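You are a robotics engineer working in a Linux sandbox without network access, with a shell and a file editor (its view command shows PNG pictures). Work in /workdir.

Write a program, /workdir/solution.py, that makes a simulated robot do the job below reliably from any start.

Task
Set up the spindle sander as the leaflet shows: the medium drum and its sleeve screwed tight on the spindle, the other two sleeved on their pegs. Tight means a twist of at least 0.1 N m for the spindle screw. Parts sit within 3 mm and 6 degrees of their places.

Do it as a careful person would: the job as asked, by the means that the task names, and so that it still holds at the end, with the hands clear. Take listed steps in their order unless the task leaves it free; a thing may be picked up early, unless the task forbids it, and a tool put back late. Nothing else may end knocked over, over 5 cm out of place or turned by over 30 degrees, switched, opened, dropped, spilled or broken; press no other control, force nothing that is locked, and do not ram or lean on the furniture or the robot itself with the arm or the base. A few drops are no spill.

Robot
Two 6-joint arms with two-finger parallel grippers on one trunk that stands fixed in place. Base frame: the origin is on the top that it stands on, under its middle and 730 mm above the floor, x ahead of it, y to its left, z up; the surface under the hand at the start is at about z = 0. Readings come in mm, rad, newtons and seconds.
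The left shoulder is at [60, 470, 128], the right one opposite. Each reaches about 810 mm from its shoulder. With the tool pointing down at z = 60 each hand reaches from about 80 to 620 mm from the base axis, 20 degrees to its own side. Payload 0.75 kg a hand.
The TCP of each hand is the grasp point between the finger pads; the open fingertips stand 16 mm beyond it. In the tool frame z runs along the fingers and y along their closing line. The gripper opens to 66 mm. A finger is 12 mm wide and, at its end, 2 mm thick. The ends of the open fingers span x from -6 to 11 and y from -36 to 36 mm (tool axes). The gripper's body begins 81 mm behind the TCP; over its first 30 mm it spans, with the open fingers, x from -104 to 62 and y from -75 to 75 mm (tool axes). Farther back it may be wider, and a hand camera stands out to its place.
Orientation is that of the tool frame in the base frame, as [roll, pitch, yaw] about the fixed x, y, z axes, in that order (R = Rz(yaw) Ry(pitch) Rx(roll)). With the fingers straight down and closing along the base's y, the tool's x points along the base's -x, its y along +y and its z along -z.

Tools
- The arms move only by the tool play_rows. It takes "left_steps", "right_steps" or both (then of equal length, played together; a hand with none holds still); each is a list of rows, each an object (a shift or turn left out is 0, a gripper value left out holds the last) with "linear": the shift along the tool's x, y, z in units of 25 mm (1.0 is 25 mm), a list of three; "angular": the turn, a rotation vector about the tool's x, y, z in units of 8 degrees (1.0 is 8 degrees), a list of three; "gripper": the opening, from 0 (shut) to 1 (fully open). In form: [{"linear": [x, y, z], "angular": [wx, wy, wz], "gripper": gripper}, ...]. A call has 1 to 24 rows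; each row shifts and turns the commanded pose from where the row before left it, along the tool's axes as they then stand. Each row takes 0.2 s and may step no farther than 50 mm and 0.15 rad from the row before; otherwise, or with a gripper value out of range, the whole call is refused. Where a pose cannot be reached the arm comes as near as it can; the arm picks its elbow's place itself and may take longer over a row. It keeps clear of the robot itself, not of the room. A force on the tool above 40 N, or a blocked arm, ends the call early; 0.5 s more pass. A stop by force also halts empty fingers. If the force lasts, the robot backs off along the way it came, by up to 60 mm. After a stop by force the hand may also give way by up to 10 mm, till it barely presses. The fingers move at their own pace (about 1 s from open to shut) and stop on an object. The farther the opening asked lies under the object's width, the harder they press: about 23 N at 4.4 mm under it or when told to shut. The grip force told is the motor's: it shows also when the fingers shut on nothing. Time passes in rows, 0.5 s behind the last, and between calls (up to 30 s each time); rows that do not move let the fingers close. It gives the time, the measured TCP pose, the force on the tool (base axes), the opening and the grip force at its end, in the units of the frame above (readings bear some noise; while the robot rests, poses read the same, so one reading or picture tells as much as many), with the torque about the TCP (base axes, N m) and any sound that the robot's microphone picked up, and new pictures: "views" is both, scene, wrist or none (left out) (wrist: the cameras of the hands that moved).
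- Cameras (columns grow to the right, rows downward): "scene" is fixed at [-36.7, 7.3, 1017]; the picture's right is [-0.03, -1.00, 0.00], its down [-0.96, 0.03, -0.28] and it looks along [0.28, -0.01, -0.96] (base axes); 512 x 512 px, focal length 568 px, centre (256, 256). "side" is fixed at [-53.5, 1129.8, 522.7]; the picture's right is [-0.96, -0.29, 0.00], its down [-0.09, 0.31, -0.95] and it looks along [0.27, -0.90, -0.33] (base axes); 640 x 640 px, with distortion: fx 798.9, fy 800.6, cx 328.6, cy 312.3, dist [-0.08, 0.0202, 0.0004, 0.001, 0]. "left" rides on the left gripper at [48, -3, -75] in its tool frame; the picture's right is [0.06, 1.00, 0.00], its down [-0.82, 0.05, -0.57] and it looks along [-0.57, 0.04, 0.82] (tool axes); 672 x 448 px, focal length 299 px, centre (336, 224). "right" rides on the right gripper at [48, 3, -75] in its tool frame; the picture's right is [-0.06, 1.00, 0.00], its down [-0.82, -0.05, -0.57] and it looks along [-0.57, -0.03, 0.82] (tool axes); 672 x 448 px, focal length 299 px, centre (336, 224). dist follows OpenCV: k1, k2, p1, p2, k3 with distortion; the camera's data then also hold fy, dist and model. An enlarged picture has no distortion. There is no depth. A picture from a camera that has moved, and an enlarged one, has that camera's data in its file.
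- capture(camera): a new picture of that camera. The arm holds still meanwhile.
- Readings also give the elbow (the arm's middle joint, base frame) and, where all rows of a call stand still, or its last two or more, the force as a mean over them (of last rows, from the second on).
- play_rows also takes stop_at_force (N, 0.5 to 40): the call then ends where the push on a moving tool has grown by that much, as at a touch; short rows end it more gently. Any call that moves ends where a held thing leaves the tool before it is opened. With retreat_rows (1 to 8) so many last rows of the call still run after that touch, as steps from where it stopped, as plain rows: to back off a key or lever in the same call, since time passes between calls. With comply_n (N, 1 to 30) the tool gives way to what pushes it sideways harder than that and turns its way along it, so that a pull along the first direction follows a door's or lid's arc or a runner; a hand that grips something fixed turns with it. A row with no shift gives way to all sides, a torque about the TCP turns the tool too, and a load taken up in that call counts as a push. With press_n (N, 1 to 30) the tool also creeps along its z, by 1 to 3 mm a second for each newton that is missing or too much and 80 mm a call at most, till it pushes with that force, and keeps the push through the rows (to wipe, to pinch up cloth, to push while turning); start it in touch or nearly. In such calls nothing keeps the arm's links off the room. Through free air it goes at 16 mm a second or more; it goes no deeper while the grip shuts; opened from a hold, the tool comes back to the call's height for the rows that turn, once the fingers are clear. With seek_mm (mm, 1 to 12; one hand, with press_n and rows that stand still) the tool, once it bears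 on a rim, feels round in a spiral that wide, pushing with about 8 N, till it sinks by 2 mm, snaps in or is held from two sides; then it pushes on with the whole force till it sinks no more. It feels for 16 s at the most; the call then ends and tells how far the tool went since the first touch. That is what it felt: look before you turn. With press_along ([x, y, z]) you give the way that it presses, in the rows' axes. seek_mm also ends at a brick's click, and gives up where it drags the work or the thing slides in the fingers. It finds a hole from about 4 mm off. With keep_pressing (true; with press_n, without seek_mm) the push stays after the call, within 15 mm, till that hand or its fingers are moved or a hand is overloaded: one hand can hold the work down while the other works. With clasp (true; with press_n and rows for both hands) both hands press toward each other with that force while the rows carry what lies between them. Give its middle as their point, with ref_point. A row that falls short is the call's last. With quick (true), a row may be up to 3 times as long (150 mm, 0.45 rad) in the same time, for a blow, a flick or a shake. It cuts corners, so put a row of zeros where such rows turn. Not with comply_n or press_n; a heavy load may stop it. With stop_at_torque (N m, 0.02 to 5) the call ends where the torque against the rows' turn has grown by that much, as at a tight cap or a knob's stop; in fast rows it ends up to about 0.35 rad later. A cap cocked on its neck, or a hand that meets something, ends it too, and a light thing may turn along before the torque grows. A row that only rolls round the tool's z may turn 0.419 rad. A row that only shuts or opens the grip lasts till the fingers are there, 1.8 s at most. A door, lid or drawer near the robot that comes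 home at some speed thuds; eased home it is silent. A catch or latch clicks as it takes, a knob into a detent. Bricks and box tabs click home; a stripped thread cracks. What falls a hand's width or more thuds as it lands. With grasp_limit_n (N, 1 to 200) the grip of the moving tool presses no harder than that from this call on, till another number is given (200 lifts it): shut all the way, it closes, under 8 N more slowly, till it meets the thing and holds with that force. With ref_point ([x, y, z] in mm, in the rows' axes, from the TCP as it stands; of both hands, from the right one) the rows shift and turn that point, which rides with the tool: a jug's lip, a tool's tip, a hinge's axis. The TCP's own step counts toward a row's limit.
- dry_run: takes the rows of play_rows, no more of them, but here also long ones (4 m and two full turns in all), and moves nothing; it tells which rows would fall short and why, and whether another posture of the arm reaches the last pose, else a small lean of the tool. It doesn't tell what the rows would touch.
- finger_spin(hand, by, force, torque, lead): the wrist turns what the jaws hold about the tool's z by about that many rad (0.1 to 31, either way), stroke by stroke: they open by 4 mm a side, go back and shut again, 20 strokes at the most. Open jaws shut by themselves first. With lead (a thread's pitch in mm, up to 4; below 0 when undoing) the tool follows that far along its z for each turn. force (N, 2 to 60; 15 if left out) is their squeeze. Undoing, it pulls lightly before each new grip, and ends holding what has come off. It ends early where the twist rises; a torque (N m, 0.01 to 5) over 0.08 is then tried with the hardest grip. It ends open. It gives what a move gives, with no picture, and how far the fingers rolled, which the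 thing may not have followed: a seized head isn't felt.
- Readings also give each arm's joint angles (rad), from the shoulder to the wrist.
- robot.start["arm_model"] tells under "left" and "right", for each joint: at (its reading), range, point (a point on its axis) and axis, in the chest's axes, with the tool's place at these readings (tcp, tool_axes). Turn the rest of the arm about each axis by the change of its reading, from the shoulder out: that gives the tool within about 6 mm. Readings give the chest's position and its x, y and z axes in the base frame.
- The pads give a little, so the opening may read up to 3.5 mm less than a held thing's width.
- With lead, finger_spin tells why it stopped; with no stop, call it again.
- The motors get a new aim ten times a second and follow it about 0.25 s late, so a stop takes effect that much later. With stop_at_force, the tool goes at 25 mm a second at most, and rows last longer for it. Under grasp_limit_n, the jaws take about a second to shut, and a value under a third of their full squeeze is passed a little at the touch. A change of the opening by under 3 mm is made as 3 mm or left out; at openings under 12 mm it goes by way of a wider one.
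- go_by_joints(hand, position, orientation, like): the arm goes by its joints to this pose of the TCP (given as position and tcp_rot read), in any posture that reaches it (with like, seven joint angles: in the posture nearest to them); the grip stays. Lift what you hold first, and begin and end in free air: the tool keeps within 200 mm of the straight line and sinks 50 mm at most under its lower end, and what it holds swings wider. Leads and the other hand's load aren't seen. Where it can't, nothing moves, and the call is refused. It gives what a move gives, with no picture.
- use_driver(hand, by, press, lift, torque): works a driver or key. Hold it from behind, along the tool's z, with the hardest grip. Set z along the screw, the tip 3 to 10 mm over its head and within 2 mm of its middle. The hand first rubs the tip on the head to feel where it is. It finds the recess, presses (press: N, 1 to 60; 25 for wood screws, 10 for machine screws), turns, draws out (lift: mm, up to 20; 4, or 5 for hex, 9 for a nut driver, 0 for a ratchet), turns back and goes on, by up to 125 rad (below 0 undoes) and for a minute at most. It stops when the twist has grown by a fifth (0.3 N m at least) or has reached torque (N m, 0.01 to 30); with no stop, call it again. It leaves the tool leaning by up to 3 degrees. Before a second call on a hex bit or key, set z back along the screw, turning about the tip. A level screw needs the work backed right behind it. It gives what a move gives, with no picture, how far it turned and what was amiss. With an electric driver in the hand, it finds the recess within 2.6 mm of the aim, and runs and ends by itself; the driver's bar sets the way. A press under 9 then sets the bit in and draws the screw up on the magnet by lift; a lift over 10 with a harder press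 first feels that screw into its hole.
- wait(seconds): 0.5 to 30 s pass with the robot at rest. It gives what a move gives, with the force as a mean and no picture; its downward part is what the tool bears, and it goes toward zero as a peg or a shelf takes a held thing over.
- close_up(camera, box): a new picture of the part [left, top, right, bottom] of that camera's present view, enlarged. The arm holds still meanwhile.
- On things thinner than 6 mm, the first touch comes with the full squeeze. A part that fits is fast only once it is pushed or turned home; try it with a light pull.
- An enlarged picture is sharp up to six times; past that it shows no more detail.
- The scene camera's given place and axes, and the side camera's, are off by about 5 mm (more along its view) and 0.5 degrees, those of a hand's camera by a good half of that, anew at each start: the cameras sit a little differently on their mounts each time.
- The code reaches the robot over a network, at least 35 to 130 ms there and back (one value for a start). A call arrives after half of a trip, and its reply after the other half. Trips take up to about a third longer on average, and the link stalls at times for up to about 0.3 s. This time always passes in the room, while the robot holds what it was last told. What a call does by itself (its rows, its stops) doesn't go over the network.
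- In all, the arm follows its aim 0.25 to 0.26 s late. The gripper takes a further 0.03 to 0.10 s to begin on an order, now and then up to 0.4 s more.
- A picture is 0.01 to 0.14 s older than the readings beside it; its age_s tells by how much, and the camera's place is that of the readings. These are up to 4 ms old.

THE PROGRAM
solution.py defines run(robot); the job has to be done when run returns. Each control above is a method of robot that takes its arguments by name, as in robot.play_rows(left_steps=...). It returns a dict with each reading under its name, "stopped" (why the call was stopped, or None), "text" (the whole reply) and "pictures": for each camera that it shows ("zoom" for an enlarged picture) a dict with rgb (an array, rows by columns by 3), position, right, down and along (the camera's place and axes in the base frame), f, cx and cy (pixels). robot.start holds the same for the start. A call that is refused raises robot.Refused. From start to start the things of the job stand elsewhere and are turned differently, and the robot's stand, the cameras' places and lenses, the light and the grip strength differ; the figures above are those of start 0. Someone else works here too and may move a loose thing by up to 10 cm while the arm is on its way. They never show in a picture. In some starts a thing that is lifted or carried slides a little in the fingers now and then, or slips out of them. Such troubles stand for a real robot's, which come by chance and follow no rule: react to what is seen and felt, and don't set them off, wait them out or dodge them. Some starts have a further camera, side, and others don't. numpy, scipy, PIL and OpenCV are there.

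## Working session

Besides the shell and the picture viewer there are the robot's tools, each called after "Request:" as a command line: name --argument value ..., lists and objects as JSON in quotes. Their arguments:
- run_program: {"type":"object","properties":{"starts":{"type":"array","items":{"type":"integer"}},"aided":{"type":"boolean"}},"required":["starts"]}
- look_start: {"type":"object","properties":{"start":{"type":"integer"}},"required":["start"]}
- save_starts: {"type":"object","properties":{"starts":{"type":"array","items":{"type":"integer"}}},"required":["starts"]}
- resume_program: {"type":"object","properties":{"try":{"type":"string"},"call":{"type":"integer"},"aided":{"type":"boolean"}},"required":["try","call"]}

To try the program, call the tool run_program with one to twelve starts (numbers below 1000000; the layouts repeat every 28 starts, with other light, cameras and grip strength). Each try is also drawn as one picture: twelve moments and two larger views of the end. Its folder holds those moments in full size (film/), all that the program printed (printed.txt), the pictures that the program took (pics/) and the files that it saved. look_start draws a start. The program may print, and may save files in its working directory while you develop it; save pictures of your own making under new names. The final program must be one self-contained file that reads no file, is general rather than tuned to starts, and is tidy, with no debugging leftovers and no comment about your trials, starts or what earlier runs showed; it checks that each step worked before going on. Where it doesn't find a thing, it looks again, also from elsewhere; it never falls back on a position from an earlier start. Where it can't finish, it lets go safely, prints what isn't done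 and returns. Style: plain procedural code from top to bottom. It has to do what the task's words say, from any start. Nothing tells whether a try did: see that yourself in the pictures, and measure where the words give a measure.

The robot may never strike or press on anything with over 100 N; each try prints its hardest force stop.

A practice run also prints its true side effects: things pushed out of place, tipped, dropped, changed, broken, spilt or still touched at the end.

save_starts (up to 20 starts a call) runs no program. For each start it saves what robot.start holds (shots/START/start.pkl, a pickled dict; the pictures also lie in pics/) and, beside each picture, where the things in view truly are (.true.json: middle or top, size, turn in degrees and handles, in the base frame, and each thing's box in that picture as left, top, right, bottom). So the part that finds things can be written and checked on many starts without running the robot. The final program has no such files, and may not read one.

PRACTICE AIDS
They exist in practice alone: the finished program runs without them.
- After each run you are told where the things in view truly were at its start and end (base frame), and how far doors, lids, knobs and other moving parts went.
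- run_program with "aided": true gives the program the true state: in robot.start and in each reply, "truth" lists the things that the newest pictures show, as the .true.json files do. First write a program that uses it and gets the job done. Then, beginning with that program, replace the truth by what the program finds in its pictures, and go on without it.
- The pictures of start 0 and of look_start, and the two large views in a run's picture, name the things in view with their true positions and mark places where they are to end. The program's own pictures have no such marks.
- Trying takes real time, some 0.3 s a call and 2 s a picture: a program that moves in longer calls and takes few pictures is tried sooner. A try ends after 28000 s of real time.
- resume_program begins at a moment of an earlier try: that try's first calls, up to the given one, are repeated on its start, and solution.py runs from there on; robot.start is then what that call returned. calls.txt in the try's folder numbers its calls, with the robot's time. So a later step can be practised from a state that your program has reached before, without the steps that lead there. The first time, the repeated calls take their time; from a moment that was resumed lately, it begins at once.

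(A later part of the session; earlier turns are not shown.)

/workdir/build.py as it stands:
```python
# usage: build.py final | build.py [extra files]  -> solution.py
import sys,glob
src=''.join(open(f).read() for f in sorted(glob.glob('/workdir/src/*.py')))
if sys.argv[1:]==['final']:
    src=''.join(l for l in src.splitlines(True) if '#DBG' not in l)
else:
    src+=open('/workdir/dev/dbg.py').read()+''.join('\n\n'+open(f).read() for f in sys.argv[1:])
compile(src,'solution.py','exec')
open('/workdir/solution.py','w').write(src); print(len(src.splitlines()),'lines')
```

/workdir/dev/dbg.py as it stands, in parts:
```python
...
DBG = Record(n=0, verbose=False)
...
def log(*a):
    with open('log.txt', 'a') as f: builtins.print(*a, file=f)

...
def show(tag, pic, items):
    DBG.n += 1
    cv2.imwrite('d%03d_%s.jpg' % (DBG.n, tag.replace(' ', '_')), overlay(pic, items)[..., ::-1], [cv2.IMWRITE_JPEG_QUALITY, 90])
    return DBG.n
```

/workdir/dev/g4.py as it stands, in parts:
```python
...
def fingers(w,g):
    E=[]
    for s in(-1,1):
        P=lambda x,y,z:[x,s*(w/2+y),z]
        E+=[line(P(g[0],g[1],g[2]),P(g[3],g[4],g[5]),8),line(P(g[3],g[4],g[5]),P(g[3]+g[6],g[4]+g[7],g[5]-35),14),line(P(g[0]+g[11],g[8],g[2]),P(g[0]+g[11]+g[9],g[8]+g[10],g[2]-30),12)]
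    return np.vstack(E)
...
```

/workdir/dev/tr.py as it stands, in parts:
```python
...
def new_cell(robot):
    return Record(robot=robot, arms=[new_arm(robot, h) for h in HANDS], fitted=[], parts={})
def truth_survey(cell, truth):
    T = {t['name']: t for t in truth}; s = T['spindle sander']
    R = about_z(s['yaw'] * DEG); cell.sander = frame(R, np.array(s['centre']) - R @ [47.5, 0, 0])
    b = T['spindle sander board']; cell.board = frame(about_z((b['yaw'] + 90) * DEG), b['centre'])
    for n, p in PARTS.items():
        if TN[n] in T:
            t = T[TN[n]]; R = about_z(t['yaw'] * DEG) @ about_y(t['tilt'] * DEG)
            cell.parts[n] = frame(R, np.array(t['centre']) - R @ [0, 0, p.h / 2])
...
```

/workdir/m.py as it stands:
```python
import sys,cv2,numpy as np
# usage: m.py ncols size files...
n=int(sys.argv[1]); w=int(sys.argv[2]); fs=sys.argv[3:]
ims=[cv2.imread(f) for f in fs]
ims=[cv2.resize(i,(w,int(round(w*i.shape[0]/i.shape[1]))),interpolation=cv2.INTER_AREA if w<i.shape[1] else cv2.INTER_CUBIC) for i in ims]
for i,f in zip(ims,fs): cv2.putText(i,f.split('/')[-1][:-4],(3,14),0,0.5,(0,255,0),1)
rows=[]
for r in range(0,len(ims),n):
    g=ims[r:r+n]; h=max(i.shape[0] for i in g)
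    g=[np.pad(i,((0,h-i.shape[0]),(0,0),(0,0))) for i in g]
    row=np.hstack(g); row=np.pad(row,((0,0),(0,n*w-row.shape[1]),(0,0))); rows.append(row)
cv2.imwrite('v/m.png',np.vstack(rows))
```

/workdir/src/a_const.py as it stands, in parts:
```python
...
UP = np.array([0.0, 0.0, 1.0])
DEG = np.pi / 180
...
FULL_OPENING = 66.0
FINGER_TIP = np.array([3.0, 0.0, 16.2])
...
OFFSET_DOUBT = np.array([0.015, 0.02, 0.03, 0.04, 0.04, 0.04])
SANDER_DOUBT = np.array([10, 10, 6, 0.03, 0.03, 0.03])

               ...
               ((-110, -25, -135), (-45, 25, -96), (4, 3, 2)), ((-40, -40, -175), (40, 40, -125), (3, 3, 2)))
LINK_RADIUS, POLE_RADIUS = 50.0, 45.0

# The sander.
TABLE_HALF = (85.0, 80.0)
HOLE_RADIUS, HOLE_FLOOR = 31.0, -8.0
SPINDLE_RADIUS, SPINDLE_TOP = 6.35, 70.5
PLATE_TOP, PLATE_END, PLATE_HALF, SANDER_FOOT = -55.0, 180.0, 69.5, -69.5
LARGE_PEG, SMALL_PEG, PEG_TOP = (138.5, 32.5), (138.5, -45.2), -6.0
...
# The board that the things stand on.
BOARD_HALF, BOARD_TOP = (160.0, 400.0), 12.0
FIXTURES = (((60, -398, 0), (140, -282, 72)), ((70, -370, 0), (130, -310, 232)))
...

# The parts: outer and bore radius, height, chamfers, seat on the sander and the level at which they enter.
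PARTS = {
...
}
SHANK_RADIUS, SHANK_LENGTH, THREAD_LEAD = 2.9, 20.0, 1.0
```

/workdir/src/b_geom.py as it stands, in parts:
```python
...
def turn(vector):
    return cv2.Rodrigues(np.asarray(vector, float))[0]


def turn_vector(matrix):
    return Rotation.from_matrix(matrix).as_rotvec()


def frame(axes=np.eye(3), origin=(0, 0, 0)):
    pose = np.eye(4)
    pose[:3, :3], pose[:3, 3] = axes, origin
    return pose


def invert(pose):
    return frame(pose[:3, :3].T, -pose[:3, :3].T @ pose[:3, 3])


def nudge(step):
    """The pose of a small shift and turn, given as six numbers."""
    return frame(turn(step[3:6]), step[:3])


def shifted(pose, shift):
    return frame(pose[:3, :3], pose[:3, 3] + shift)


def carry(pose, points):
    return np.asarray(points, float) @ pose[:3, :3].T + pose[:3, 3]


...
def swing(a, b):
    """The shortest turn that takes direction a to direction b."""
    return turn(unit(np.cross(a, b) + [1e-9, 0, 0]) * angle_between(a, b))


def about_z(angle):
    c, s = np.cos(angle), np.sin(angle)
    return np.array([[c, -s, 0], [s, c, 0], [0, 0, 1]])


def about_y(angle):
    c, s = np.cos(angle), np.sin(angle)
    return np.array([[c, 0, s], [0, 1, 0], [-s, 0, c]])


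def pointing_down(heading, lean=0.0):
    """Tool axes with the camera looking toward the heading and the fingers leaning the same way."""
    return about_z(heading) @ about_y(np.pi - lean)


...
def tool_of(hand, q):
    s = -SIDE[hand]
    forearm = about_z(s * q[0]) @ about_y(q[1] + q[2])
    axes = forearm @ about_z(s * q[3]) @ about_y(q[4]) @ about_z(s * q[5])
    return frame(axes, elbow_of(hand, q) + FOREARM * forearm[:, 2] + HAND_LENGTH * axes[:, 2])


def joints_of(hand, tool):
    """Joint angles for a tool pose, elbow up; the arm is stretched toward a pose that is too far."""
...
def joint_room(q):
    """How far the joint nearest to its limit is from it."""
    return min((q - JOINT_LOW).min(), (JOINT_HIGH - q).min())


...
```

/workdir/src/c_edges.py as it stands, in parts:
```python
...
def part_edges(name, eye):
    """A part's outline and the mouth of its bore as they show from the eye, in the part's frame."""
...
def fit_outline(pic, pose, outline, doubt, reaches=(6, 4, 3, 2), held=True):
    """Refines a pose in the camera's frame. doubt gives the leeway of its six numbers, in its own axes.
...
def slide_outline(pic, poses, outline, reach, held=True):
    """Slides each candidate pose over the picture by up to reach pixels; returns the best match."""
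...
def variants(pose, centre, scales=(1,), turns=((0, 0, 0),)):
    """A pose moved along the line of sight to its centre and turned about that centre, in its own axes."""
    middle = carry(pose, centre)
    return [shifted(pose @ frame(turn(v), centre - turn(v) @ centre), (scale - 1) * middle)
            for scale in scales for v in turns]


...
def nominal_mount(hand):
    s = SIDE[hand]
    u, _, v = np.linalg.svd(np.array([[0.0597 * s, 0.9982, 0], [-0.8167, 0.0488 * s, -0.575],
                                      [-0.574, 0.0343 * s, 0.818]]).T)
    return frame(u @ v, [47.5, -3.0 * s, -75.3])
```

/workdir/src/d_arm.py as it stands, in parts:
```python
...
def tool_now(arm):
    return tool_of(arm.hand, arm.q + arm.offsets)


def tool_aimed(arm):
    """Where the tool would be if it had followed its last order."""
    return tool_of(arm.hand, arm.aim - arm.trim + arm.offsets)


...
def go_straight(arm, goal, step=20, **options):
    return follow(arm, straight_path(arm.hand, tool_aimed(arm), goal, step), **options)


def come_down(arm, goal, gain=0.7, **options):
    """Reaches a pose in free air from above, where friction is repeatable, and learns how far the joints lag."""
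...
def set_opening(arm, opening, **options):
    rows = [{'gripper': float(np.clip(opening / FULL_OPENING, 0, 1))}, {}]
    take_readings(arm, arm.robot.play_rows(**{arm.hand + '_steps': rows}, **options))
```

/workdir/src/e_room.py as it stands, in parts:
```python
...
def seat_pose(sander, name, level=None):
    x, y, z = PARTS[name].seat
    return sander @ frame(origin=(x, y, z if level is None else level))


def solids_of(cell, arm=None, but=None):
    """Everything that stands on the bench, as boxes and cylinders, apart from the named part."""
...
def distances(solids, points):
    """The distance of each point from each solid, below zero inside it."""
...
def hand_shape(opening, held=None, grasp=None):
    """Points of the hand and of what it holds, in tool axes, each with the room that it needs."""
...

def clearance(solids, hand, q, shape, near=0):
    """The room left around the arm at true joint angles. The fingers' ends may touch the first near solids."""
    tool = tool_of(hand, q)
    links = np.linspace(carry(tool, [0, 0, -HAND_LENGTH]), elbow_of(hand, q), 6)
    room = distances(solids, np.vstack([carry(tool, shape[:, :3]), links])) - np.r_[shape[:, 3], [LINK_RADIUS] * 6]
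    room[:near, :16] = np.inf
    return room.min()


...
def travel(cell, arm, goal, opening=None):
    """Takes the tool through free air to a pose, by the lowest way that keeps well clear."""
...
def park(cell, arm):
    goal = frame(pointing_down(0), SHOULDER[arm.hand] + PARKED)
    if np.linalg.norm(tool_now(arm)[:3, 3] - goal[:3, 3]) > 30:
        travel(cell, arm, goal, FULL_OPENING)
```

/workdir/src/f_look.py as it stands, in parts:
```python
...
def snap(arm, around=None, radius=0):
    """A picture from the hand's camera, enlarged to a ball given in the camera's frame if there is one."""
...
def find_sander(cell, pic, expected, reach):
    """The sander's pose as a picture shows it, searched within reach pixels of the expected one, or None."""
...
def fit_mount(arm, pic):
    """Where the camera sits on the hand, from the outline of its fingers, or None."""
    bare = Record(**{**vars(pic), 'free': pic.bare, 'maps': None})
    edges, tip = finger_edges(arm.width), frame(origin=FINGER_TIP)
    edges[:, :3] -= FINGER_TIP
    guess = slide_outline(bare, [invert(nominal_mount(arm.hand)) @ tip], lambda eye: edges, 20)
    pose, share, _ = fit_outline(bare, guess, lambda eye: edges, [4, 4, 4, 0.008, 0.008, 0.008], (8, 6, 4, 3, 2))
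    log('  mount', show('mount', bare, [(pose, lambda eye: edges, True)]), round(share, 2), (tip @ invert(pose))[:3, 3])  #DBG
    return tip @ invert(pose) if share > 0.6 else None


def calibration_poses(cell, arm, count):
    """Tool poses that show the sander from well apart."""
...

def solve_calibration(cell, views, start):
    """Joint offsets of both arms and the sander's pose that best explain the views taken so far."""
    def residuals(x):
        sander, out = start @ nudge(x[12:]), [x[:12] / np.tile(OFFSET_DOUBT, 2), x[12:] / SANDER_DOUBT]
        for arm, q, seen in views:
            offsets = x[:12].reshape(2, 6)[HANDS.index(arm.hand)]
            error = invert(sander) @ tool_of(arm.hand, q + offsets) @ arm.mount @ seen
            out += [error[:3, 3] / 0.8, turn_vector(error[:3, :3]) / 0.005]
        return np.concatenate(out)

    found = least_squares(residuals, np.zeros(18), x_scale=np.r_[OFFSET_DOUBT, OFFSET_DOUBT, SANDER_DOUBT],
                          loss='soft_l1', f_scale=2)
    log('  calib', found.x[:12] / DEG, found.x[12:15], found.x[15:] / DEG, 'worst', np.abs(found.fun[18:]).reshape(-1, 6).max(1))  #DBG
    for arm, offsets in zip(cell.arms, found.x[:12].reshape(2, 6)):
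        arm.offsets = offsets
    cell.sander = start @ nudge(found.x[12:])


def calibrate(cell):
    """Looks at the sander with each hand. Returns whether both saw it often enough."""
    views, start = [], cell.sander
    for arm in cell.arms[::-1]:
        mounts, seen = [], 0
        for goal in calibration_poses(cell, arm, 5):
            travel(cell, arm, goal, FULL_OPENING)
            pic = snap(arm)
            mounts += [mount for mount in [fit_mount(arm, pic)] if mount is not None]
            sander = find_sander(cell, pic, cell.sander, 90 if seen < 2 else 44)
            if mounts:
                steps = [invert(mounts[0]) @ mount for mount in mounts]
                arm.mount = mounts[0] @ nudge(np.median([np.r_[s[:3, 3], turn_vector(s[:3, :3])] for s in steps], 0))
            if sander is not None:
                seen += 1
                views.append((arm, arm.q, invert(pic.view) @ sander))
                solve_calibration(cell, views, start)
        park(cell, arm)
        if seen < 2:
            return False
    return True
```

View /workdir/v/m.png

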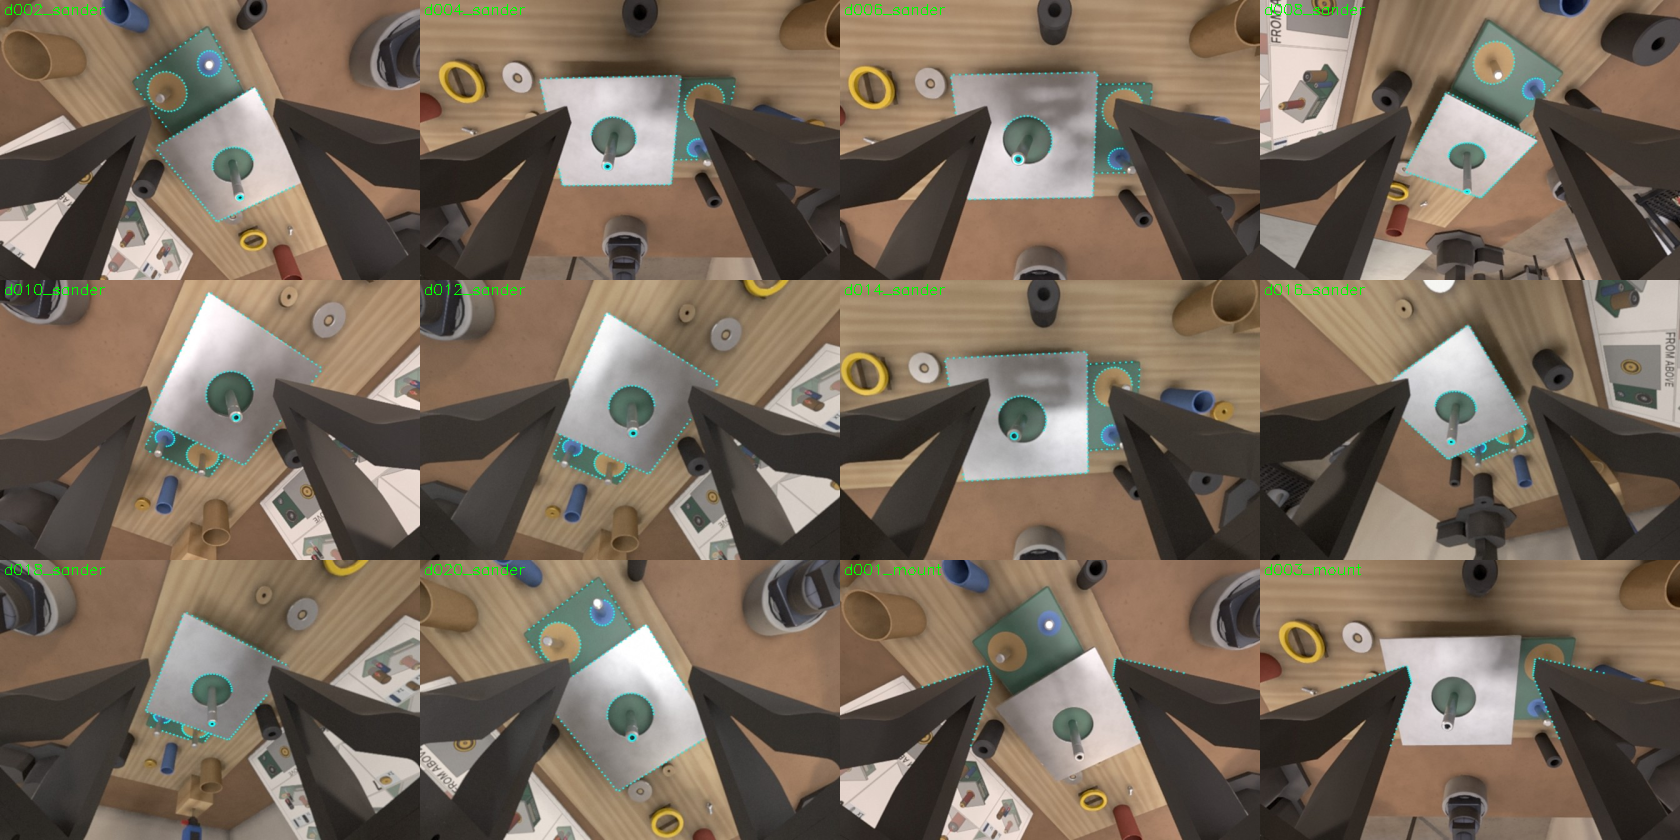

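```bash
cd /workdir && python3 - <<'E'
import re
p='/workdir/src/a_const.py'; s=open(p).read()
a=s.index("# The parts:"); b=s.index("SHANK_RADIUS, SHANK")
s=s[:a]+'''# The parts, in the leaflet's order. r, bore and h: radii and height. rim and mouth: their chamfers. The tool's
# point pad grips the axis at the height grip. On the sander a part enters at the level entry and rests at
# seat, while the fingers stay above the level stop.
TALL = dict(pad=(3, 0, 8), grip=57.5, stop=PLATE_TOP)
DRUM = dict(TALL, bore=6.9, h=70.0, rim=2.0, mouth=1.0, colour='black')
SLEEVE = dict(TALL, h=69.0, rim=0.3, mouth=0.4)
FLAT = dict(pad=FINGER_TIP, rim=0.8, mouth=0.8)
PARTS = {
    'washer': Record(**FLAT, r=21.5, bore=6.9, h=5.0, colour='steel', grip=-0.5,
                     seat=(0, 0, HOLE_FLOOR), entry=SPINDLE_TOP, stop=-5.0),
    'medium drum': Record(**DRUM, r=19.05, seat=(0, 0, HOLE_FLOOR + 5), entry=SPINDLE_TOP),
    'medium sleeve': Record(**SLEEVE, r=21.5, bore=19.6, colour='red', seat=(0, 0, HOLE_FLOOR + 5), entry=DRUM_TOP),
    'throat ring': Record(**FLAT, r=30.0, bore=23.0, h=8.0, colour='yellow', grip=2.5,
                          seat=(0, 0, HOLE_FLOOR), entry=DRUM_TOP, stop=0.0),
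    'clamp disc': Record(**FLAT, r=17.0, bore=3.4, h=9.0, colour='brass', grip=2.5,
                         seat=(0, 0, DRUM_TOP), entry=SPINDLE_TOP, stop=DRUM_TOP),
    'screw': Record(pad=(4, 0, 13), r=5.5, bore=0.0, h=24.0, rim=0.7, mouth=0.0, colour='steel', grip=21.4,
                    seat=(0, 0, DRUM_TOP + 9 - 20), entry=DRUM_TOP + 9, stop=DRUM_TOP + 15),
    'large drum': Record(**DRUM, r=25.4, seat=(*LARGE_PEG, PLATE_TOP), entry=PEG_TOP),
    'small drum': Record(**DRUM, r=12.7, seat=(*SMALL_PEG, PLATE_TOP), entry=PEG_TOP),
    'large sleeve': Record(**SLEEVE, r=27.85, bore=25.95, colour='brown', seat=(*LARGE_PEG, PLATE_TOP),
                           entry=PLATE_TOP + 70),
    'small sleeve': Record(**SLEEVE, r=15.15, bore=13.25, colour='blue', seat=(*SMALL_PEG, PLATE_TOP),
                           entry=PLATE_TOP + 70),
}
'''+s[b:]
s=s.replace("SPINDLE_RADIUS, SPINDLE_TOP = 6.35, 70.5","SPINDLE_RADIUS, SPINDLE_TOP, DRUM_TOP = 6.35, 70.5, 67.0")
s=s.replace("SANDER_DOUBT = np.array([10, 10, 6, 0.03, 0.03, 0.03])","MOUNT_DOUBT = np.array([0.004, 0.006, 0.004])\nSANDER_DOUBT = np.array([10, 10, 2, 0.03, 0.03, 0.03])")
open(p,'w').write(s)

p='/workdir/src/e_room.py'; s=open(p).read()
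s=s.replace('''def clearance(solids, hand, q, shape, near=0):
    """The room left around the arm at true joint angles. The fingers' ends may touch the first near solids."""''','''def room_to(solids, hand, q, shape):
    """The room left between each solid and each point of an arm that stands at these true joint angles."""''')
s=s.replace('''    room = distances(solids, np.vstack([carry(tool, shape[:, :3]), links])) - np.r_[shape[:, 3], [LINK_RADIUS] * 6]
    room[:near, :16] = np.inf
    return room.min()
''','''    return distances(solids, np.vstack([carry(tool, shape[:, :3]), links])) - np.r_[shape[:, 3], [LINK_RADIUS] * 6]


def clearance(solids, hand, q, shape):
    return room_to(solids, hand, q, shape).min()
''')
open(p,'w').write(s)

p='/workdir/src/f_look.py'; s=open(p).read()
a=s.index("def solve_calibration"); b=s.index("def calibrate(")
s=s[:a]+'''def solve_calibration(cell, views, mounts, start):
    """The joint offsets, camera mounts and sander pose that best explain the views taken so far."""
    doubt = np.r_[OFFSET_DOUBT, MOUNT_DOUBT, OFFSET_DOUBT, MOUNT_DOUBT, SANDER_DOUBT]

    def apply(x):
        for arm, part in zip(cell.arms, (x * doubt)[:18].reshape(2, 9)):
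            arm.offsets = part[:6]
            arm.mount = frame(turn(part[6:]), FINGER_TIP - turn(part[6:]) @ FINGER_TIP) @ mounts[arm.hand]
        cell.sander = start @ nudge((x * doubt)[18:])

    def residuals(x):
        apply(x)
        errors = [invert(cell.sander) @ tool_of(arm.hand, q + arm.offsets) @ arm.mount @ seen for arm, q, seen in views]
        return np.concatenate([x] + [np.r_[e[:3, 3] / 0.8, turn_vector(e[:3, :3]) / 0.005] for e in errors])

    found = least_squares(residuals, np.zeros(24), loss='soft_l1', f_scale=2, ftol=1e-4)
    apply(found.x)
    if len(views) in (5, 10): log('  calib', (found.x * doubt)[:18] / DEG, cell.sander[:3, 3], cell.sander[:2, 2] / DEG, 'worst', np.abs(found.fun[24:]).reshape(-1, 6).max(1))  #DBG


def calibrate(cell):
    """Looks at the sander with each hand. Returns whether both saw it often enough."""
    views, mounts, start = [], {arm.hand: arm.mount for arm in cell.arms}, cell.sander
    for arm in cell.arms[::-1]:
        steps, seen = [], 0
        for goal in calibration_poses(cell, arm, 5):
            travel(cell, arm, goal, FULL_OPENING)
            pic = snap(arm)
            steps += [step for step in [fit_mount(arm, pic)] if step is not None]
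            sander = find_sander(cell, pic, cell.sander, 90 if seen < 2 else 44)
            if steps:
                mounts[arm.hand] = nominal_mount(arm.hand) @ nudge(np.median(steps, axis=0))
            if sander is not None:
                seen += 1
                views.append((arm, arm.q, invert(pic.view) @ sander))
                solve_calibration(cell, views, mounts, start)
        park(cell, arm)
        if seen < 2:
            return False
    return True


def fit_part(pic, name, guess, doubt, reach, held=True):
    """A part's pose in the camera's frame and the share of its outline that fits, searched within reach mm."""
    middle = np.array([0, 0, PARTS[name].h / 2])

    def outline(eye):
        return part_edges(name, eye + middle) - np.r_[middle, 0, 0, 0]

    pose = guess @ frame(origin=middle)
    pixel = pic.f / max(pose[2, 3], 40)
    if reach:
        turns = [np.eye(3)[axis] * sign * doubt[3 + axis] for axis in (0, 1) for sign in (-1, 1)
                 if doubt[3 + axis] > 0.05]
        scales = 1 + np.linspace(-1, 1, 3) * min(reach, doubt[2], 6) / max(pose[2, 3], 40)
        pose = slide_outline(pic, variants(pose, np.zeros(3), scales, [np.zeros(3)] + turns), outline,
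                             int(np.clip(reach * pixel, 4, 70)), held)
    first = np.clip(1.5 * pixel, 4, 10)
    pose, share, _ = fit_outline(pic, pose, outline, doubt, (first, 0.7 * first, 0.5 * first, 2, 2), held)
    return pose @ frame(origin=-middle), share


def find_part(arm, name, expected, reach):
    """A loose part's pose from a close look at where it is expected, or None."""
    part = PARTS[name]
    middle = carry(invert(tool_now(arm) @ arm.mount) @ expected, [0, 0, part.h / 2])
    pic = snap(arm, middle, np.hypot(part.r, part.h / 2) + reach + 6)
    slant = abs(expected[2, 2])
    doubt = [reach / 2 + 2] * 3 + ([0.01, 0.01] if slant > 0.97 else [0.12, 0.1 if slant > 0.3 else 0.02]) + [0.001]
    pose, share = fit_part(pic, name, invert(pic.view) @ expected, doubt, reach)
    log('  part', name, show('part', pic, [(pose, lambda e: part_edges(name, e), True)]), round(share, 2), carry(pic.view @ pose, [0, 0, part.h / 2]), carry(pic.view @ pose, [0, 0, part.h / 2]) - carry(expected, [0, 0, part.h / 2]), (pic.view @ pose)[:3, 2])  #DBG
    return pic.view @ pose if share > 0.55 else None


def refit_grasp(arm, pic):
    """Measures how the held part sits in the fingers. Returns whether it was seen there."""
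    name = arm.held
    for doubt, reach in (([1.5, 0.4, 1.5, 0.01, 0.04, 0.001], 3), ([5, 0.4, 5, 0.01, 0.2, 0.001], 14)):
        pose, share = fit_part(pic, name, invert(arm.mount) @ arm.grasp, doubt, reach, held=False)
        log('  held', name, round(share, 2), (invert(arm.grasp) @ arm.mount @ pose)[:3, 3], turn_vector((invert(arm.grasp) @ arm.mount @ pose)[:3, :3]) / DEG, 'y', carry(arm.mount @ pose, [0, 0, PARTS[name].grip])[1].round(2))  #DBG
        if share > 0.6:
            arm.grasp, pic.held = arm.mount @ pose, (name, pose)
            return True
    show('held', pic, [(pose, lambda e: part_edges(name, e), False)])  #DBG
    return False
'''
s=s.replace('''    """Where the camera sits on the hand, from the outline of its fingers, or None."""''','''    """How far the camera sits off its nominal mount, in six numbers, from the fingers' outline, or None."""''')
s=s.replace('''    return tip @ invert(pose) if share > 0.6 else None''','''    step = invert(nominal_mount(arm.hand)) @ tip @ invert(pose)
    return np.r_[step[:3, 3], turn_vector(step[:3, :3])] if share > 0.6 else None''')
s=s.replace("    log('  mount', show('mount', bare, [(pose, lambda eye: edges, True)]), round(share, 2), (tip @ invert(pose))[:3, 3])  #DBG","    if share < .85: log('  mount', show('mount', bare, [(pose, lambda eye: edges, True)]), round(share, 2), (tip @ invert(pose))[:3, 3])  #DBG")
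open(p,'w').write(s)
E
cat > src/h_plan.py <<'E'


# ---------------------------------------------------------------- choosing a hand and a grasp

def grasp_pose(name, lean):
    """The tool's pose in a part's frame when it holds the part at that lean."""
    axes = pointing_down(0, lean)
    return frame(axes, PARTS[name].grip * UP - axes @ PARTS[name].pad)


def tip_level(tool):
    """The height of the fingertips' lower corner, for a tool whose closing line is level."""
    return carry(tool, FINGER_TIP + [[-5, 0, 0], [5, 0, 0]])[:, 2].min()


def foot_level(name, pose):
    """The height of a part's lowest point."""
    part, slant = PARTS[name], np.hypot(*pose[:2, 2])
    rims = [(0, SHANK_RADIUS), (SHANK_LENGTH, part.r)] if name == 'screw' else [(0, part.r), (part.h, part.r)]
    return min(pose[2, 3] + z * pose[2, 2] - radius * slant for z, radius in rims)


def off_the_ground(name, pose, tool):
    """A grasp raised so that the fingertips stay above what the part lies on."""
    floor = foot_level(name, pose)
    if name == 'washer' and abs(floor - BOARD_TOP - STUB_HEIGHT) < 4:
        floor = BOARD_TOP
    return shifted(tool, max(0, floor + 0.3 - tip_level(tool)) * UP)


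def opening_for(name):
    return min(FULL_OPENING, 2 * PARTS[name].r + 18)


def release_level(name, grasp):
    """The level on the sander at which a part is let go."""
    return max(PARTS[name].seat[2], PARTS[name].stop - tip_level(invert(grasp)))


def pose_cost(solids, hand, tool, heights, shape):
    """How awkward the poses at these heights above a tool pose are; infinite if one cannot be taken."""
    joints = [joints_of(hand, shifted(tool, height * UP)) for height in heights]
    room = min(joint_room(q) for q in joints)
    if room < 0.02:
        return np.inf
    gaps = np.min([room_to(solids, hand, q, shape) for q in joints], axis=0)
    gaps[:SURFACES, :FINGER_END_POINTS] = np.inf
    gaps = gaps.min(1)
    if gaps.min() < 0:
        return np.inf
    return 0.3 / (min(room, 0.5) + 0.05) + (8 / (gaps[gaps < 30] + 2) - 0.25).sum() + 0.1 * abs(joints[0][5])


def best_pick(solids, hand, name, pose, lean):
    """The cost, the part's pose and the tool's pose of the best way to take a part at that lean."""
    part, shape = PARTS[name], hand_shape(opening_for(name))
    ends = [pose] if name in ('screw', 'clamp disc') else [pose, pose @ frame(about_y(np.pi), part.h * UP)]
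    choices = [(np.inf, None, None)]
    for end in ends:
        downhill = np.arctan2(-end[2, 1], -end[2, 0])
        for heading in HEADINGS if end[2, 2] > 0.97 else (downhill, downhill + np.pi):
            turned = end @ frame(about_z(heading))
            tool = off_the_ground(name, turned, turned @ grasp_pose(name, lean))
            if tool[2, 2] < -np.cos(52 * DEG):
                cost = pose_cost(solids, hand, tool, (0, 25, 60), shape) + 2 * (1 + tool[2, 2])
                choices.append((cost + 1.0 * (headroom(hand, tool) < 90), turned, tool))
    return min(choices, key=lambda choice: choice[0])


def headroom(hand, tool):
    """How far the tool can rise straight up from a pose, up to 100 mm."""
    return next((h for h in range(100, 0, -10) if joint_room(joints_of(hand, shifted(tool, h * UP))) > 0), 0)


def best_seat(cell, solids, hand, name, grasp):
    """The cost and the held part's pose of the best heading at which to fit it."""
    part, shape = PARTS[name], hand_shape(2 * PARTS[name].r + 5)
    level = release_level(name, grasp)
    heights = np.linspace(0, max(part.entry + 35 - level, 50), 3)
    seats = [seat_pose(cell.sander, name, level) @ frame(about_z(heading)) for heading in HEADINGS]
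    choices = [(pose_cost(solids, hand, seat @ invert(grasp), heights, shape), seat) for seat in seats]
    return min(choices, key=lambda choice: choice[0])


def fitting_leans(name):
    """The leans at which a part may be fitted, each with its cost. The camera sees best from above."""
    if name == 'screw':
        return [(lean * DEG, abs(lean + 50) / 10) for lean in (-58, -54, -50, -46, -42)]
    scale = 12 if PARTS[name].h > 30 else 7
    return [(lean * DEG, (abs(lean) + max(lean, 0) / 2) / scale) for lean in (-30, -23, -16, -8, 0, 8, 16, 23, 30)]


def plan_fitting(cell, name, pose):
    """The cheapest way to take a part from a pose straight to its seat; the cost is infinite if there is none."""
    best = Record(cost=np.inf)
    for arm in cell.arms:
        solids = solids_of(cell, but=name)
        for lean, cost in sorted(fitting_leans(name), key=lambda choice: choice[1]):
            if cost + 1 > best.cost:
                break
            pick_cost, turned, tool = best_pick(solids, arm.hand, name, pose, lean)
            if cost + pick_cost < best.cost:
                cost += pick_cost + best_seat(cell, solids, arm.hand, name, invert(grasp_pose(name, lean)))[0]
                if cost < best.cost:
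                    best = Record(cost=cost, arm=arm, pose=turned, tool=tool, lean=lean, spot=None)
    return best
E
cat > src/i_work.py <<'E'


# ---------------------------------------------------------------- picking and fitting

def miss_of(arm, goal, point):
    """The way from a point of the tool to where the goal pose has it."""
    return carry(goal, point) - carry(tool_now(arm), point)


def sink(arm, goal, point, axis=UP, push=6):
    """Lowers the tool along an axis to a pose, aiming at most push mm past it. Returns how far it stays short."""
    beyond = -2.5
    while True:
        go_straight(arm, shifted(goal, -beyond * axis), 6)
        short = -miss_of(arm, goal, point) @ axis
        if short < 0.7 or beyond >= push or arm.stopped:
            return short
        beyond = min(push, beyond + max(1.2, 0.7 * short))


def rise(arm, height, axis=UP, step=12):
    """Lifts the tool along an axis, as far as the arm reaches. Returns whether the move ran to its end."""
    tool = tool_aimed(arm)
    return go_straight(arm, shifted(tool, min(height, max(headroom(arm.hand, tool), 10)) * axis), step)


def holding(arm, name):
    return -5 < arm.width - 2 * PARTS[name].r < 2


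def pick(cell, arm, name, pose, tool):
    """Takes a part with the planned grasp. Returns whether the hand holds it, lifted."""
    part = PARTS[name]
    travel(cell, arm, shifted(tool, headroom(arm.hand, tool) * UP), FULL_OPENING)
    top = carry(pose, [[0, 0, 0], [0, 0, part.h]])[:, 2].max() + part.r * np.hypot(*pose[:2, 2])
    hover = top + 9 - tip_level(tool)
    grasp, leeway = invert(pose) @ tool, [1.0, 2.0] if name == 'screw' else [2.0, min(2.0, 31.2 - part.r)]
    for height, reach in ((hover + 25, 16), (hover, 4)):
        come_down(arm, shifted(tool, min(height, headroom(arm.hand, tool)) * UP), 0.9)
        pose = find_part(arm, name, pose, reach)
        if pose is None:
            rise(arm, 100)
            return False
        tool = off_the_ground(name, pose, pose @ grasp)
    set_opening(arm, opening_for(name))
    for attempt in range(6):
        miss = miss_of(arm, tool, part.pad) * [1, 1, 0]
        log('  pick miss', miss[:2], (miss_of(arm, tool, part.pad)[2] + hover).round(1))  #DBG
        if abs(miss @ tool[:3, 1]) < leeway[1] and np.linalg.norm(np.cross(miss, tool[:3, 1])) < leeway[0]:
            break
        come_down(arm, shifted(tool, hover * UP))
    short = sink(arm, tool, part.pad)
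    log('  at grasp', miss_of(arm, tool, part.pad), arm.force, DBG.t)  #DBG
    if short < 3:
        set_opening(arm, 0)
        log('  width', arm.width - 2 * part.r, DBG.reply[arm.hand + '_gripper_force'])  #DBG
        if holding(arm, name):
            arm.held, arm.grasp = name, invert(tool_now(arm)) @ pose
            arm.grasp = frame(about_y(np.arctan2(arm.grasp[0, 2], arm.grasp[2, 2])), arm.grasp[:3, 3] * [1, 0, 1])
            cell.parts[name] = None
            if rise(arm, 100) and holding(arm, name):
                return True
    arm.held = None
    set_opening(arm, opening_for(name))
    rise(arm, 100)
    return False


def tool_for(arm, seat):
    """The tool's pose that puts the held part on a seat while turning it as little as can be."""
    axes = tool_aimed(arm)[:3, :3] @ arm.grasp[:3, :3]
    return frame(swing(axes[:, 2], seat[:3, 2]) @ axes, seat[:3, 3]) @ invert(arm.grasp)


def sight(cell, arm, sander, reach):
    """From one picture, the held part's place in the fingers and the sander's pose; None if either is unclear."""
    pic = snap(arm)
    return find_sander(cell, pic, sander, reach) if holding(arm, arm.held) and refit_grasp(arm, pic) else None


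def held_on(arm, sander, name):
    """The held part's pose over its seat, with heights counted as on the sander."""
    return invert(seat_pose(sander, name, 0)) @ tool_now(arm) @ arm.grasp


def fit_on(cell, arm, name):
    """Carries the held part to its seat and lets it go there. Returns whether it went on."""
    part = PARTS[name]
    refit_grasp(arm, snap(arm))
    cost, seat = best_seat(cell, solids_of(cell, but=name), arm.hand, name, arm.grasp)
    axis, sander = cell.sander[:3, 2], cell.sander
    above = shifted(seat, (part.entry + 35 - release_level(name, arm.grasp)) * axis) @ invert(arm.grasp)
    if not travel(cell, arm, above):
        return False
    for height, gain, reach in ((20, 1.0, 24), (9, 0.8, 6)):
        come_down(arm, tool_for(arm, seat_pose(sander, name, part.entry + height)), gain)
        sander = sight(cell, arm, sander, reach)
        if sander is None:
            return False
    for attempt in range(14):
        come_down(arm, tool_for(arm, seat_pose(sander, name, part.entry + 4.5)), 0.6)
        sander = sight(cell, arm, sander, 0)
        if sander is None:
            return False
        over = held_on(arm, sander, name)
        log(' hover', over[:3, 3] - part.entry * UP, over[:2, 2] / DEG, arm.force)  #DBG
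        if np.hypot(*over[:2, 3]) > 0.7 + 0.05 * attempt:
            continue
        level = max(release_level(name, arm.grasp), part.entry - 6)
        sink(arm, tool_for(arm, seat_pose(sander, name, level)), arm.grasp[:3, 3], axis)
        sander = sight(cell, arm, sander, 0)
        if sander is None:
            return False
        over = held_on(arm, sander, name)
        log(' entered', over[:3, 3] - part.entry * UP, over[:2, 2] / DEG, arm.force)  #DBG
        if over[2, 3] < min(level + 2.5, part.entry - 2):
            break
    else:
        return False
    while over[2, 3] > release_level(name, arm.grasp) + 1:
        level = max(release_level(name, arm.grasp), over[2, 3] - 30)
        short = sink(arm, tool_for(arm, seat_pose(sander, name, level)), arm.grasp[:3, 3], axis, 10)
        sander = sight(cell, arm, sander, 6) if True else None
        over = held_on(arm, sander, name)
        log(' down', round(short, 1), over[:3, 3] - part.seat[2] * UP, over[:2, 2] / DEG, arm.force)  #DBG
        if short > 2 or level == release_level(name, arm.grasp) or over[2, 3] < release_level(name, arm.grasp) + 2:
            break
    set_opening(arm, 2 * part.r + 6)
    arm.held = None
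    cell.fitted.append(name)
    rise(arm, max(part.entry, part.seat[2] + part.h) + 25 - carry(invert(sander) @ tool_now(arm), FINGER_TIP)[2], axis)
    return True
E
python3 - <<'E'
p='/workdir/src/a_const.py'; s=open(p).read()
s=s.replace("LINK_RADIUS, POLE_RADIUS = 50.0, 45.0","LINK_RADIUS, POLE_RADIUS = 50.0, 45.0\nFINGER_END_POINTS, SURFACES = 16, 4\nHEADINGS = np.arange(0, 360, 15) * DEG")
s=s.replace("BOARD_HALF, BOARD_TOP = (160.0, 400.0), 12.0","BOARD_HALF, BOARD_TOP, STUB_HEIGHT = (160.0, 400.0), 12.0, 8.0")
open(p,'w').write(s)
E
cat > dev/x4.py <<'E'
def run(robot):
    import pickle
    cell = new_cell(robot); truth_survey(cell, robot.start['truth'])
    for arm in cell.arms: park(cell, arm)
    log(calibrate(cell), DBG.t)
    for name in list(PARTS)[:6]:
        plan = plan_fitting(cell, name, cell.parts[name]); arm = plan.arm
        log('=====', name, round(plan.cost, 1), arm.hand, round(plan.lean / DEG), DBG.t)
        for o in cell.arms:
            if o is not arm: park(cell, o)
        if not pick(cell, arm, name, plan.pose, plan.tool): print('no pick', name); return
        if not fit_on(cell, arm, name): print('no fit', name); return
        set_opening(arm, 66); pic = snap(arm); find_sander(cell, pic, cell.sander, 20)
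        pickle.dump(Record(**{**vars(cell), 'robot': None, 'arms': [Record(**{**vars(a), 'robot': None}) for a in cell.arms]}), open(name + '.pkl', 'wb'))
        z = snap(arm, carry(invert(pic.view) @ cell.sander, [0, 0, 55]), 45); show('after', z, [])
E
python3 build.py dev/tr.py dev/x4.py
```

```text
1102 lines
```

Request:
run_program --starts '[0]' --aided true

```text
start 0: the program crashed; ended at 131 s after 73 calls; force stops 0; side effects: sd washer is still touched; picture: runs/011_start0/film.png
truly, at the start (base frame, mm): spindle sander middle [281.0, -39.0, 82.0], turned -89.0 degrees; bottom washer middle [354.0, 155.0, 23.0], turned -89.0 degrees; medium rubber drum middle [425.0, -25.0, 47.0], turned 12.0 degrees; medium sanding sleeve middle [309.0, 324.0, 47.0], turned -42.0 degrees; small rubber drum middle [164.0, -151.0, 47.0], turned 176.0 degrees; small sanding sleeve middle [293.0, -229.0, 47.0], turned 69.0 degrees; large rubber drum middle [180.0, -250.0, 47.0], turned 97.0 degrees; large sanding sleeve middle [416.0, -250.0, 47.0], turned -121.0 degrees; throat ring middle [347.0, 240.0, 26.0], turned -89.0 degrees; clamp disc middle [267.0, -320.0, 17.0], turned 31.0 degrees; spindle screw middle [266.0, 268.0, 16.0], turned 11.0 degrees; spindle sander board middle [321.0, -36.0, 12.0], turned -89.0 degrees; electric cross screwdriver middle [424.0, -374.0, 171.0], turned -89.0 degrees; way bar (green end pushed in: it drives in; red: o middle [420.0, -374.0, 120.0], slid to 5.0 (shut -5.0, open 5.0); electric cross screwdriver shaft middle [425.0, -374.0, 67.0], turned to -0.0 degrees (shut 0.0, open 360.0); tool block middle [425.0, -374.0, 47.0], turned -89.0 degrees
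truly, at the end (base frame, mm): spindle sander middle [281.0, -39.0, 82.0], turned -89.0 degrees; bottom washer middle [280.0, 9.0, 118.0], turned -60.0 degrees; medium rubber drum middle [425.0, -25.0, 47.0], turned 12.0 degrees; medium sanding sleeve middle [309.0, 324.0, 47.0], turned -42.0 degrees; small rubber drum middle [164.0, -151.0, 47.0], turned 176.0 degrees; small sanding sleeve middle [293.0, -229.0, 47.0], turned 69.0 degrees; large rubber drum middle [180.0, -250.0, 47.0], turned 97.0 degrees; large sanding sleeve middle [416.0, -250.0, 47.0], turned -121.0 degrees; throat ring middle [347.0, 240.0, 26.0], turned -89.0 degrees; clamp disc middle [267.0, -320.0, 17.0], turned 31.0 degrees; spindle screw middle [266.0, 268.0, 16.0], turned 11.0 degrees; spindle sander board middle [321.0, -36.0, 12.0], turned -89.0 degrees; electric cross screwdriver middle [424.0, -374.0, 171.0], turned -89.0 degrees; way bar (green end pushed in: it drives in; red: o middle [420.0, -374.0, 120.0], slid to 5.0 (shut -5.0, open 5.0); spindle sander leaflet middle [600.0, 18.0, 133.0], turned -91.0 degrees; electric cross screwdriver shaft middle [425.0, -374.0, 67.0], turned to 0.2 degrees (shut 0.0, open 360.0)
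truly, parts that move: way bar (green end pushed in: it drives in; red: o slides from -5 (shut) to 5 (open) mm: 5 at the start, 5 to 5 on the way, 5 at the end; electric cross screwdriver shaft turns from 0 (shut) to 360 (open) degrees: -0 at the start, -0 to 0.2 on the way, 0.2 at the end
Traceback (most recent call last):
  File "solution.py", line 1099, in run
    if not fit_on(cell, arm, name): print('no fit', name); return
           ~~~~~~^^^^^^^^^^^^^^^^^
  File "solution.py", line 1031, in fit_on
    over = held_on(arm, sander, name)
  File "solution.py", line 990, in held_on
    return invert(seat_pose(sander, name, 0)) @ tool_now(arm) @ arm.grasp
                  ~~~~~~~~~^^^^^^^^^^^^^^^^^
  File "solution.py", line 559, in seat_pose
    return sander @ frame(origin=(x, y, z if level is None else level))
           ~~~~~~~^~~~~~~~~~~~~~~~~~~~~~~~~~~~~~~~~~~~~~~~~~~~~~~~~~~~~
ValueError: matmul: Input operand 0 does not have enough dimensions (has 0, gufunc core with signature (n?,k),(k,m?)->(n?,m?) requires 1)
```

```bash
cd /workdir && cat > lg <<'E'
#!/bin/bash
# lg [rundir] : last run's log from the first part on
d=${1:-$(ls -d /workdir/runs/* | tail -1)}; sed -n '/=====/,$p' $d/log.txt | sed 's/  */ /g; s/\[ /[/g; s/ \]/]/g'
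E
chmod +x lg; ./lg; d=$(ls -d runs/* | tail -1); python3 m.py 3 560 $(ls $d/d0*.jpg | tail -n +11 | awk 'NR<=3 || NR>=0' | (head -3; echo) ) $(ls $d/d0*.jpg | tail -3)
```

```text
===== washer 1.9 left 0 81.3
travel left 0 0 43.4 [255. 68.]
 part washer 11 0.79 [353.74 153.41 22.77] [-0.26 -1.59 -0.23] [-0. 0. 1.]
 part washer 12 0.68 [353.3 152.94 22.23] [-0.44 -0.47 -0.55] [-0. 0. 1.]
 pick miss [1.05 -0.76] 0.3
 at grasp [-0.23 0.63 0.23] [0. -0.5 1.3] 94.0
 width -0.8999999999999986 22.8
 held washer 0.71 [1.16 -0.07 -0.95] [0.01 -0.14 0.] y -0.07
travel left 0 1 12.8 [54. 38.]
 held washer 0.73 [-1.11 0.06 1.03] [0.01 -0.46 0.] y -0.01
 sander 13 1.0 96 [-0.07 -0.08 0.35] [0.07 -0.07 -0.03]
 held washer 0.77 [0.05 0.1 -0.1] [-0.08 -0.3 -0.] y 0.09
 sander 14 0.99 91 [0.01 0.02 0.63] [0.02 -0.16 -0.03]
 held washer 0.72 [0.37 -0.25 -1.] [0.05 -1.73 0.] y -0.16
 sander 15 1.0 93 [0.59 0.4 -0.93] [0.09 0.03 0.17]
 hover [-0.2 0.06 3.44] [-1.67 -0.85] [3.9 -7.8 1.7]
 held washer 0.8 [0.1 0.13 -0.27] [-0.04 -0.73 -0.] y -0.04
 sander 16 0.99 92 [-0.27 -0.04 0.11] [0.03 -0.09 -0.12]
 entered [-1.05 1.43 -1.41] [-1.88 -0.74] [0.3 -1.8 1.8]
 held washer 0.77 [0.12 -0.02 -0.21] [-0.05 -0.11 0.] y -0.05
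 sander 17 1.0 97 [0.06 -0.09 0.25] [-0.04 0.17 0.06]
 hover [-0.7 1.89 13.75] [-1.45 -0.8] [0.2 -1.6 1.2]
 held washer 0.78 [-0.35 0.11 0.88] [-0.04 1.24 -0.] y 0.06
 sander 18 0.99 94 [-0.22 -0.14 -0.18] [-0.06 -0.1 -0.05]
 hover [-1.2 1.16 7.23] [1.07 0.87] [1.6 -3.3 2.2]
 held washer 0.83 [-0.2 0.01 0.43] [-0.07 0.53 -0.] y 0.07
 sander 19 0.99 92 [0.23 -0.22 -0.05] [-0.02 -0.14 0.06]
 hover [-0.67 1.18 -0.62] [0.89 0.77] [3.4 -6.7 2.1]
 held washer 0.83 [0.04 -0.02 -0.34] [-0.07 -1. -0.] y 0.05
 sander 20 1.0 92 [-0.28 -0.27 0.92] [-0.04 -0.01 -0.02]
 hover [-0.52 1.31 -0.93] [-0.47 0.06] [4.7 -7.4 1.6]
 held washer 0.8 [0.13 0.07 0.09] [-0.07 0.79 0.] y 0.12
 sander 21 1.0 96 [-0.63 0.27 -0.33] [0.02 0.26 -0.04]
 hover [-0.97 -0.37 8.75] [0.31 0.2] [2.6 -4.3 1.3]
 held washer 0.81 [0.98 -0.27 -1.34] [0.08 0.58 0.] y -0.16
 sander 22 0.96 89 [0.75 0.23 -0.23] [0.03 -0.27 -0.07]
 hover [0.7 0.59 0.51] [0.93 0.47] [2.7 -7.4 1.7]
 held washer 0.68 [0.04 0.1 0.22] [0.01 0.84 0.] y -0.05
 sander 23 1.0 92 [-0.22 0.01 -0.47] [0.05 0.11 0.03]
 entered [0.38 0.87 -5.87] [0.91 0.38] [3.9 -8.1 1.6]
 held washer 0.51 [0.25 -0.74 -1.73] [-0.08 -0.08 -0.] y -0.8
 held washer 0.53 [-0.36 -0.4 -0.7] [0.02 -4.2 -0.] y -0.45
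```

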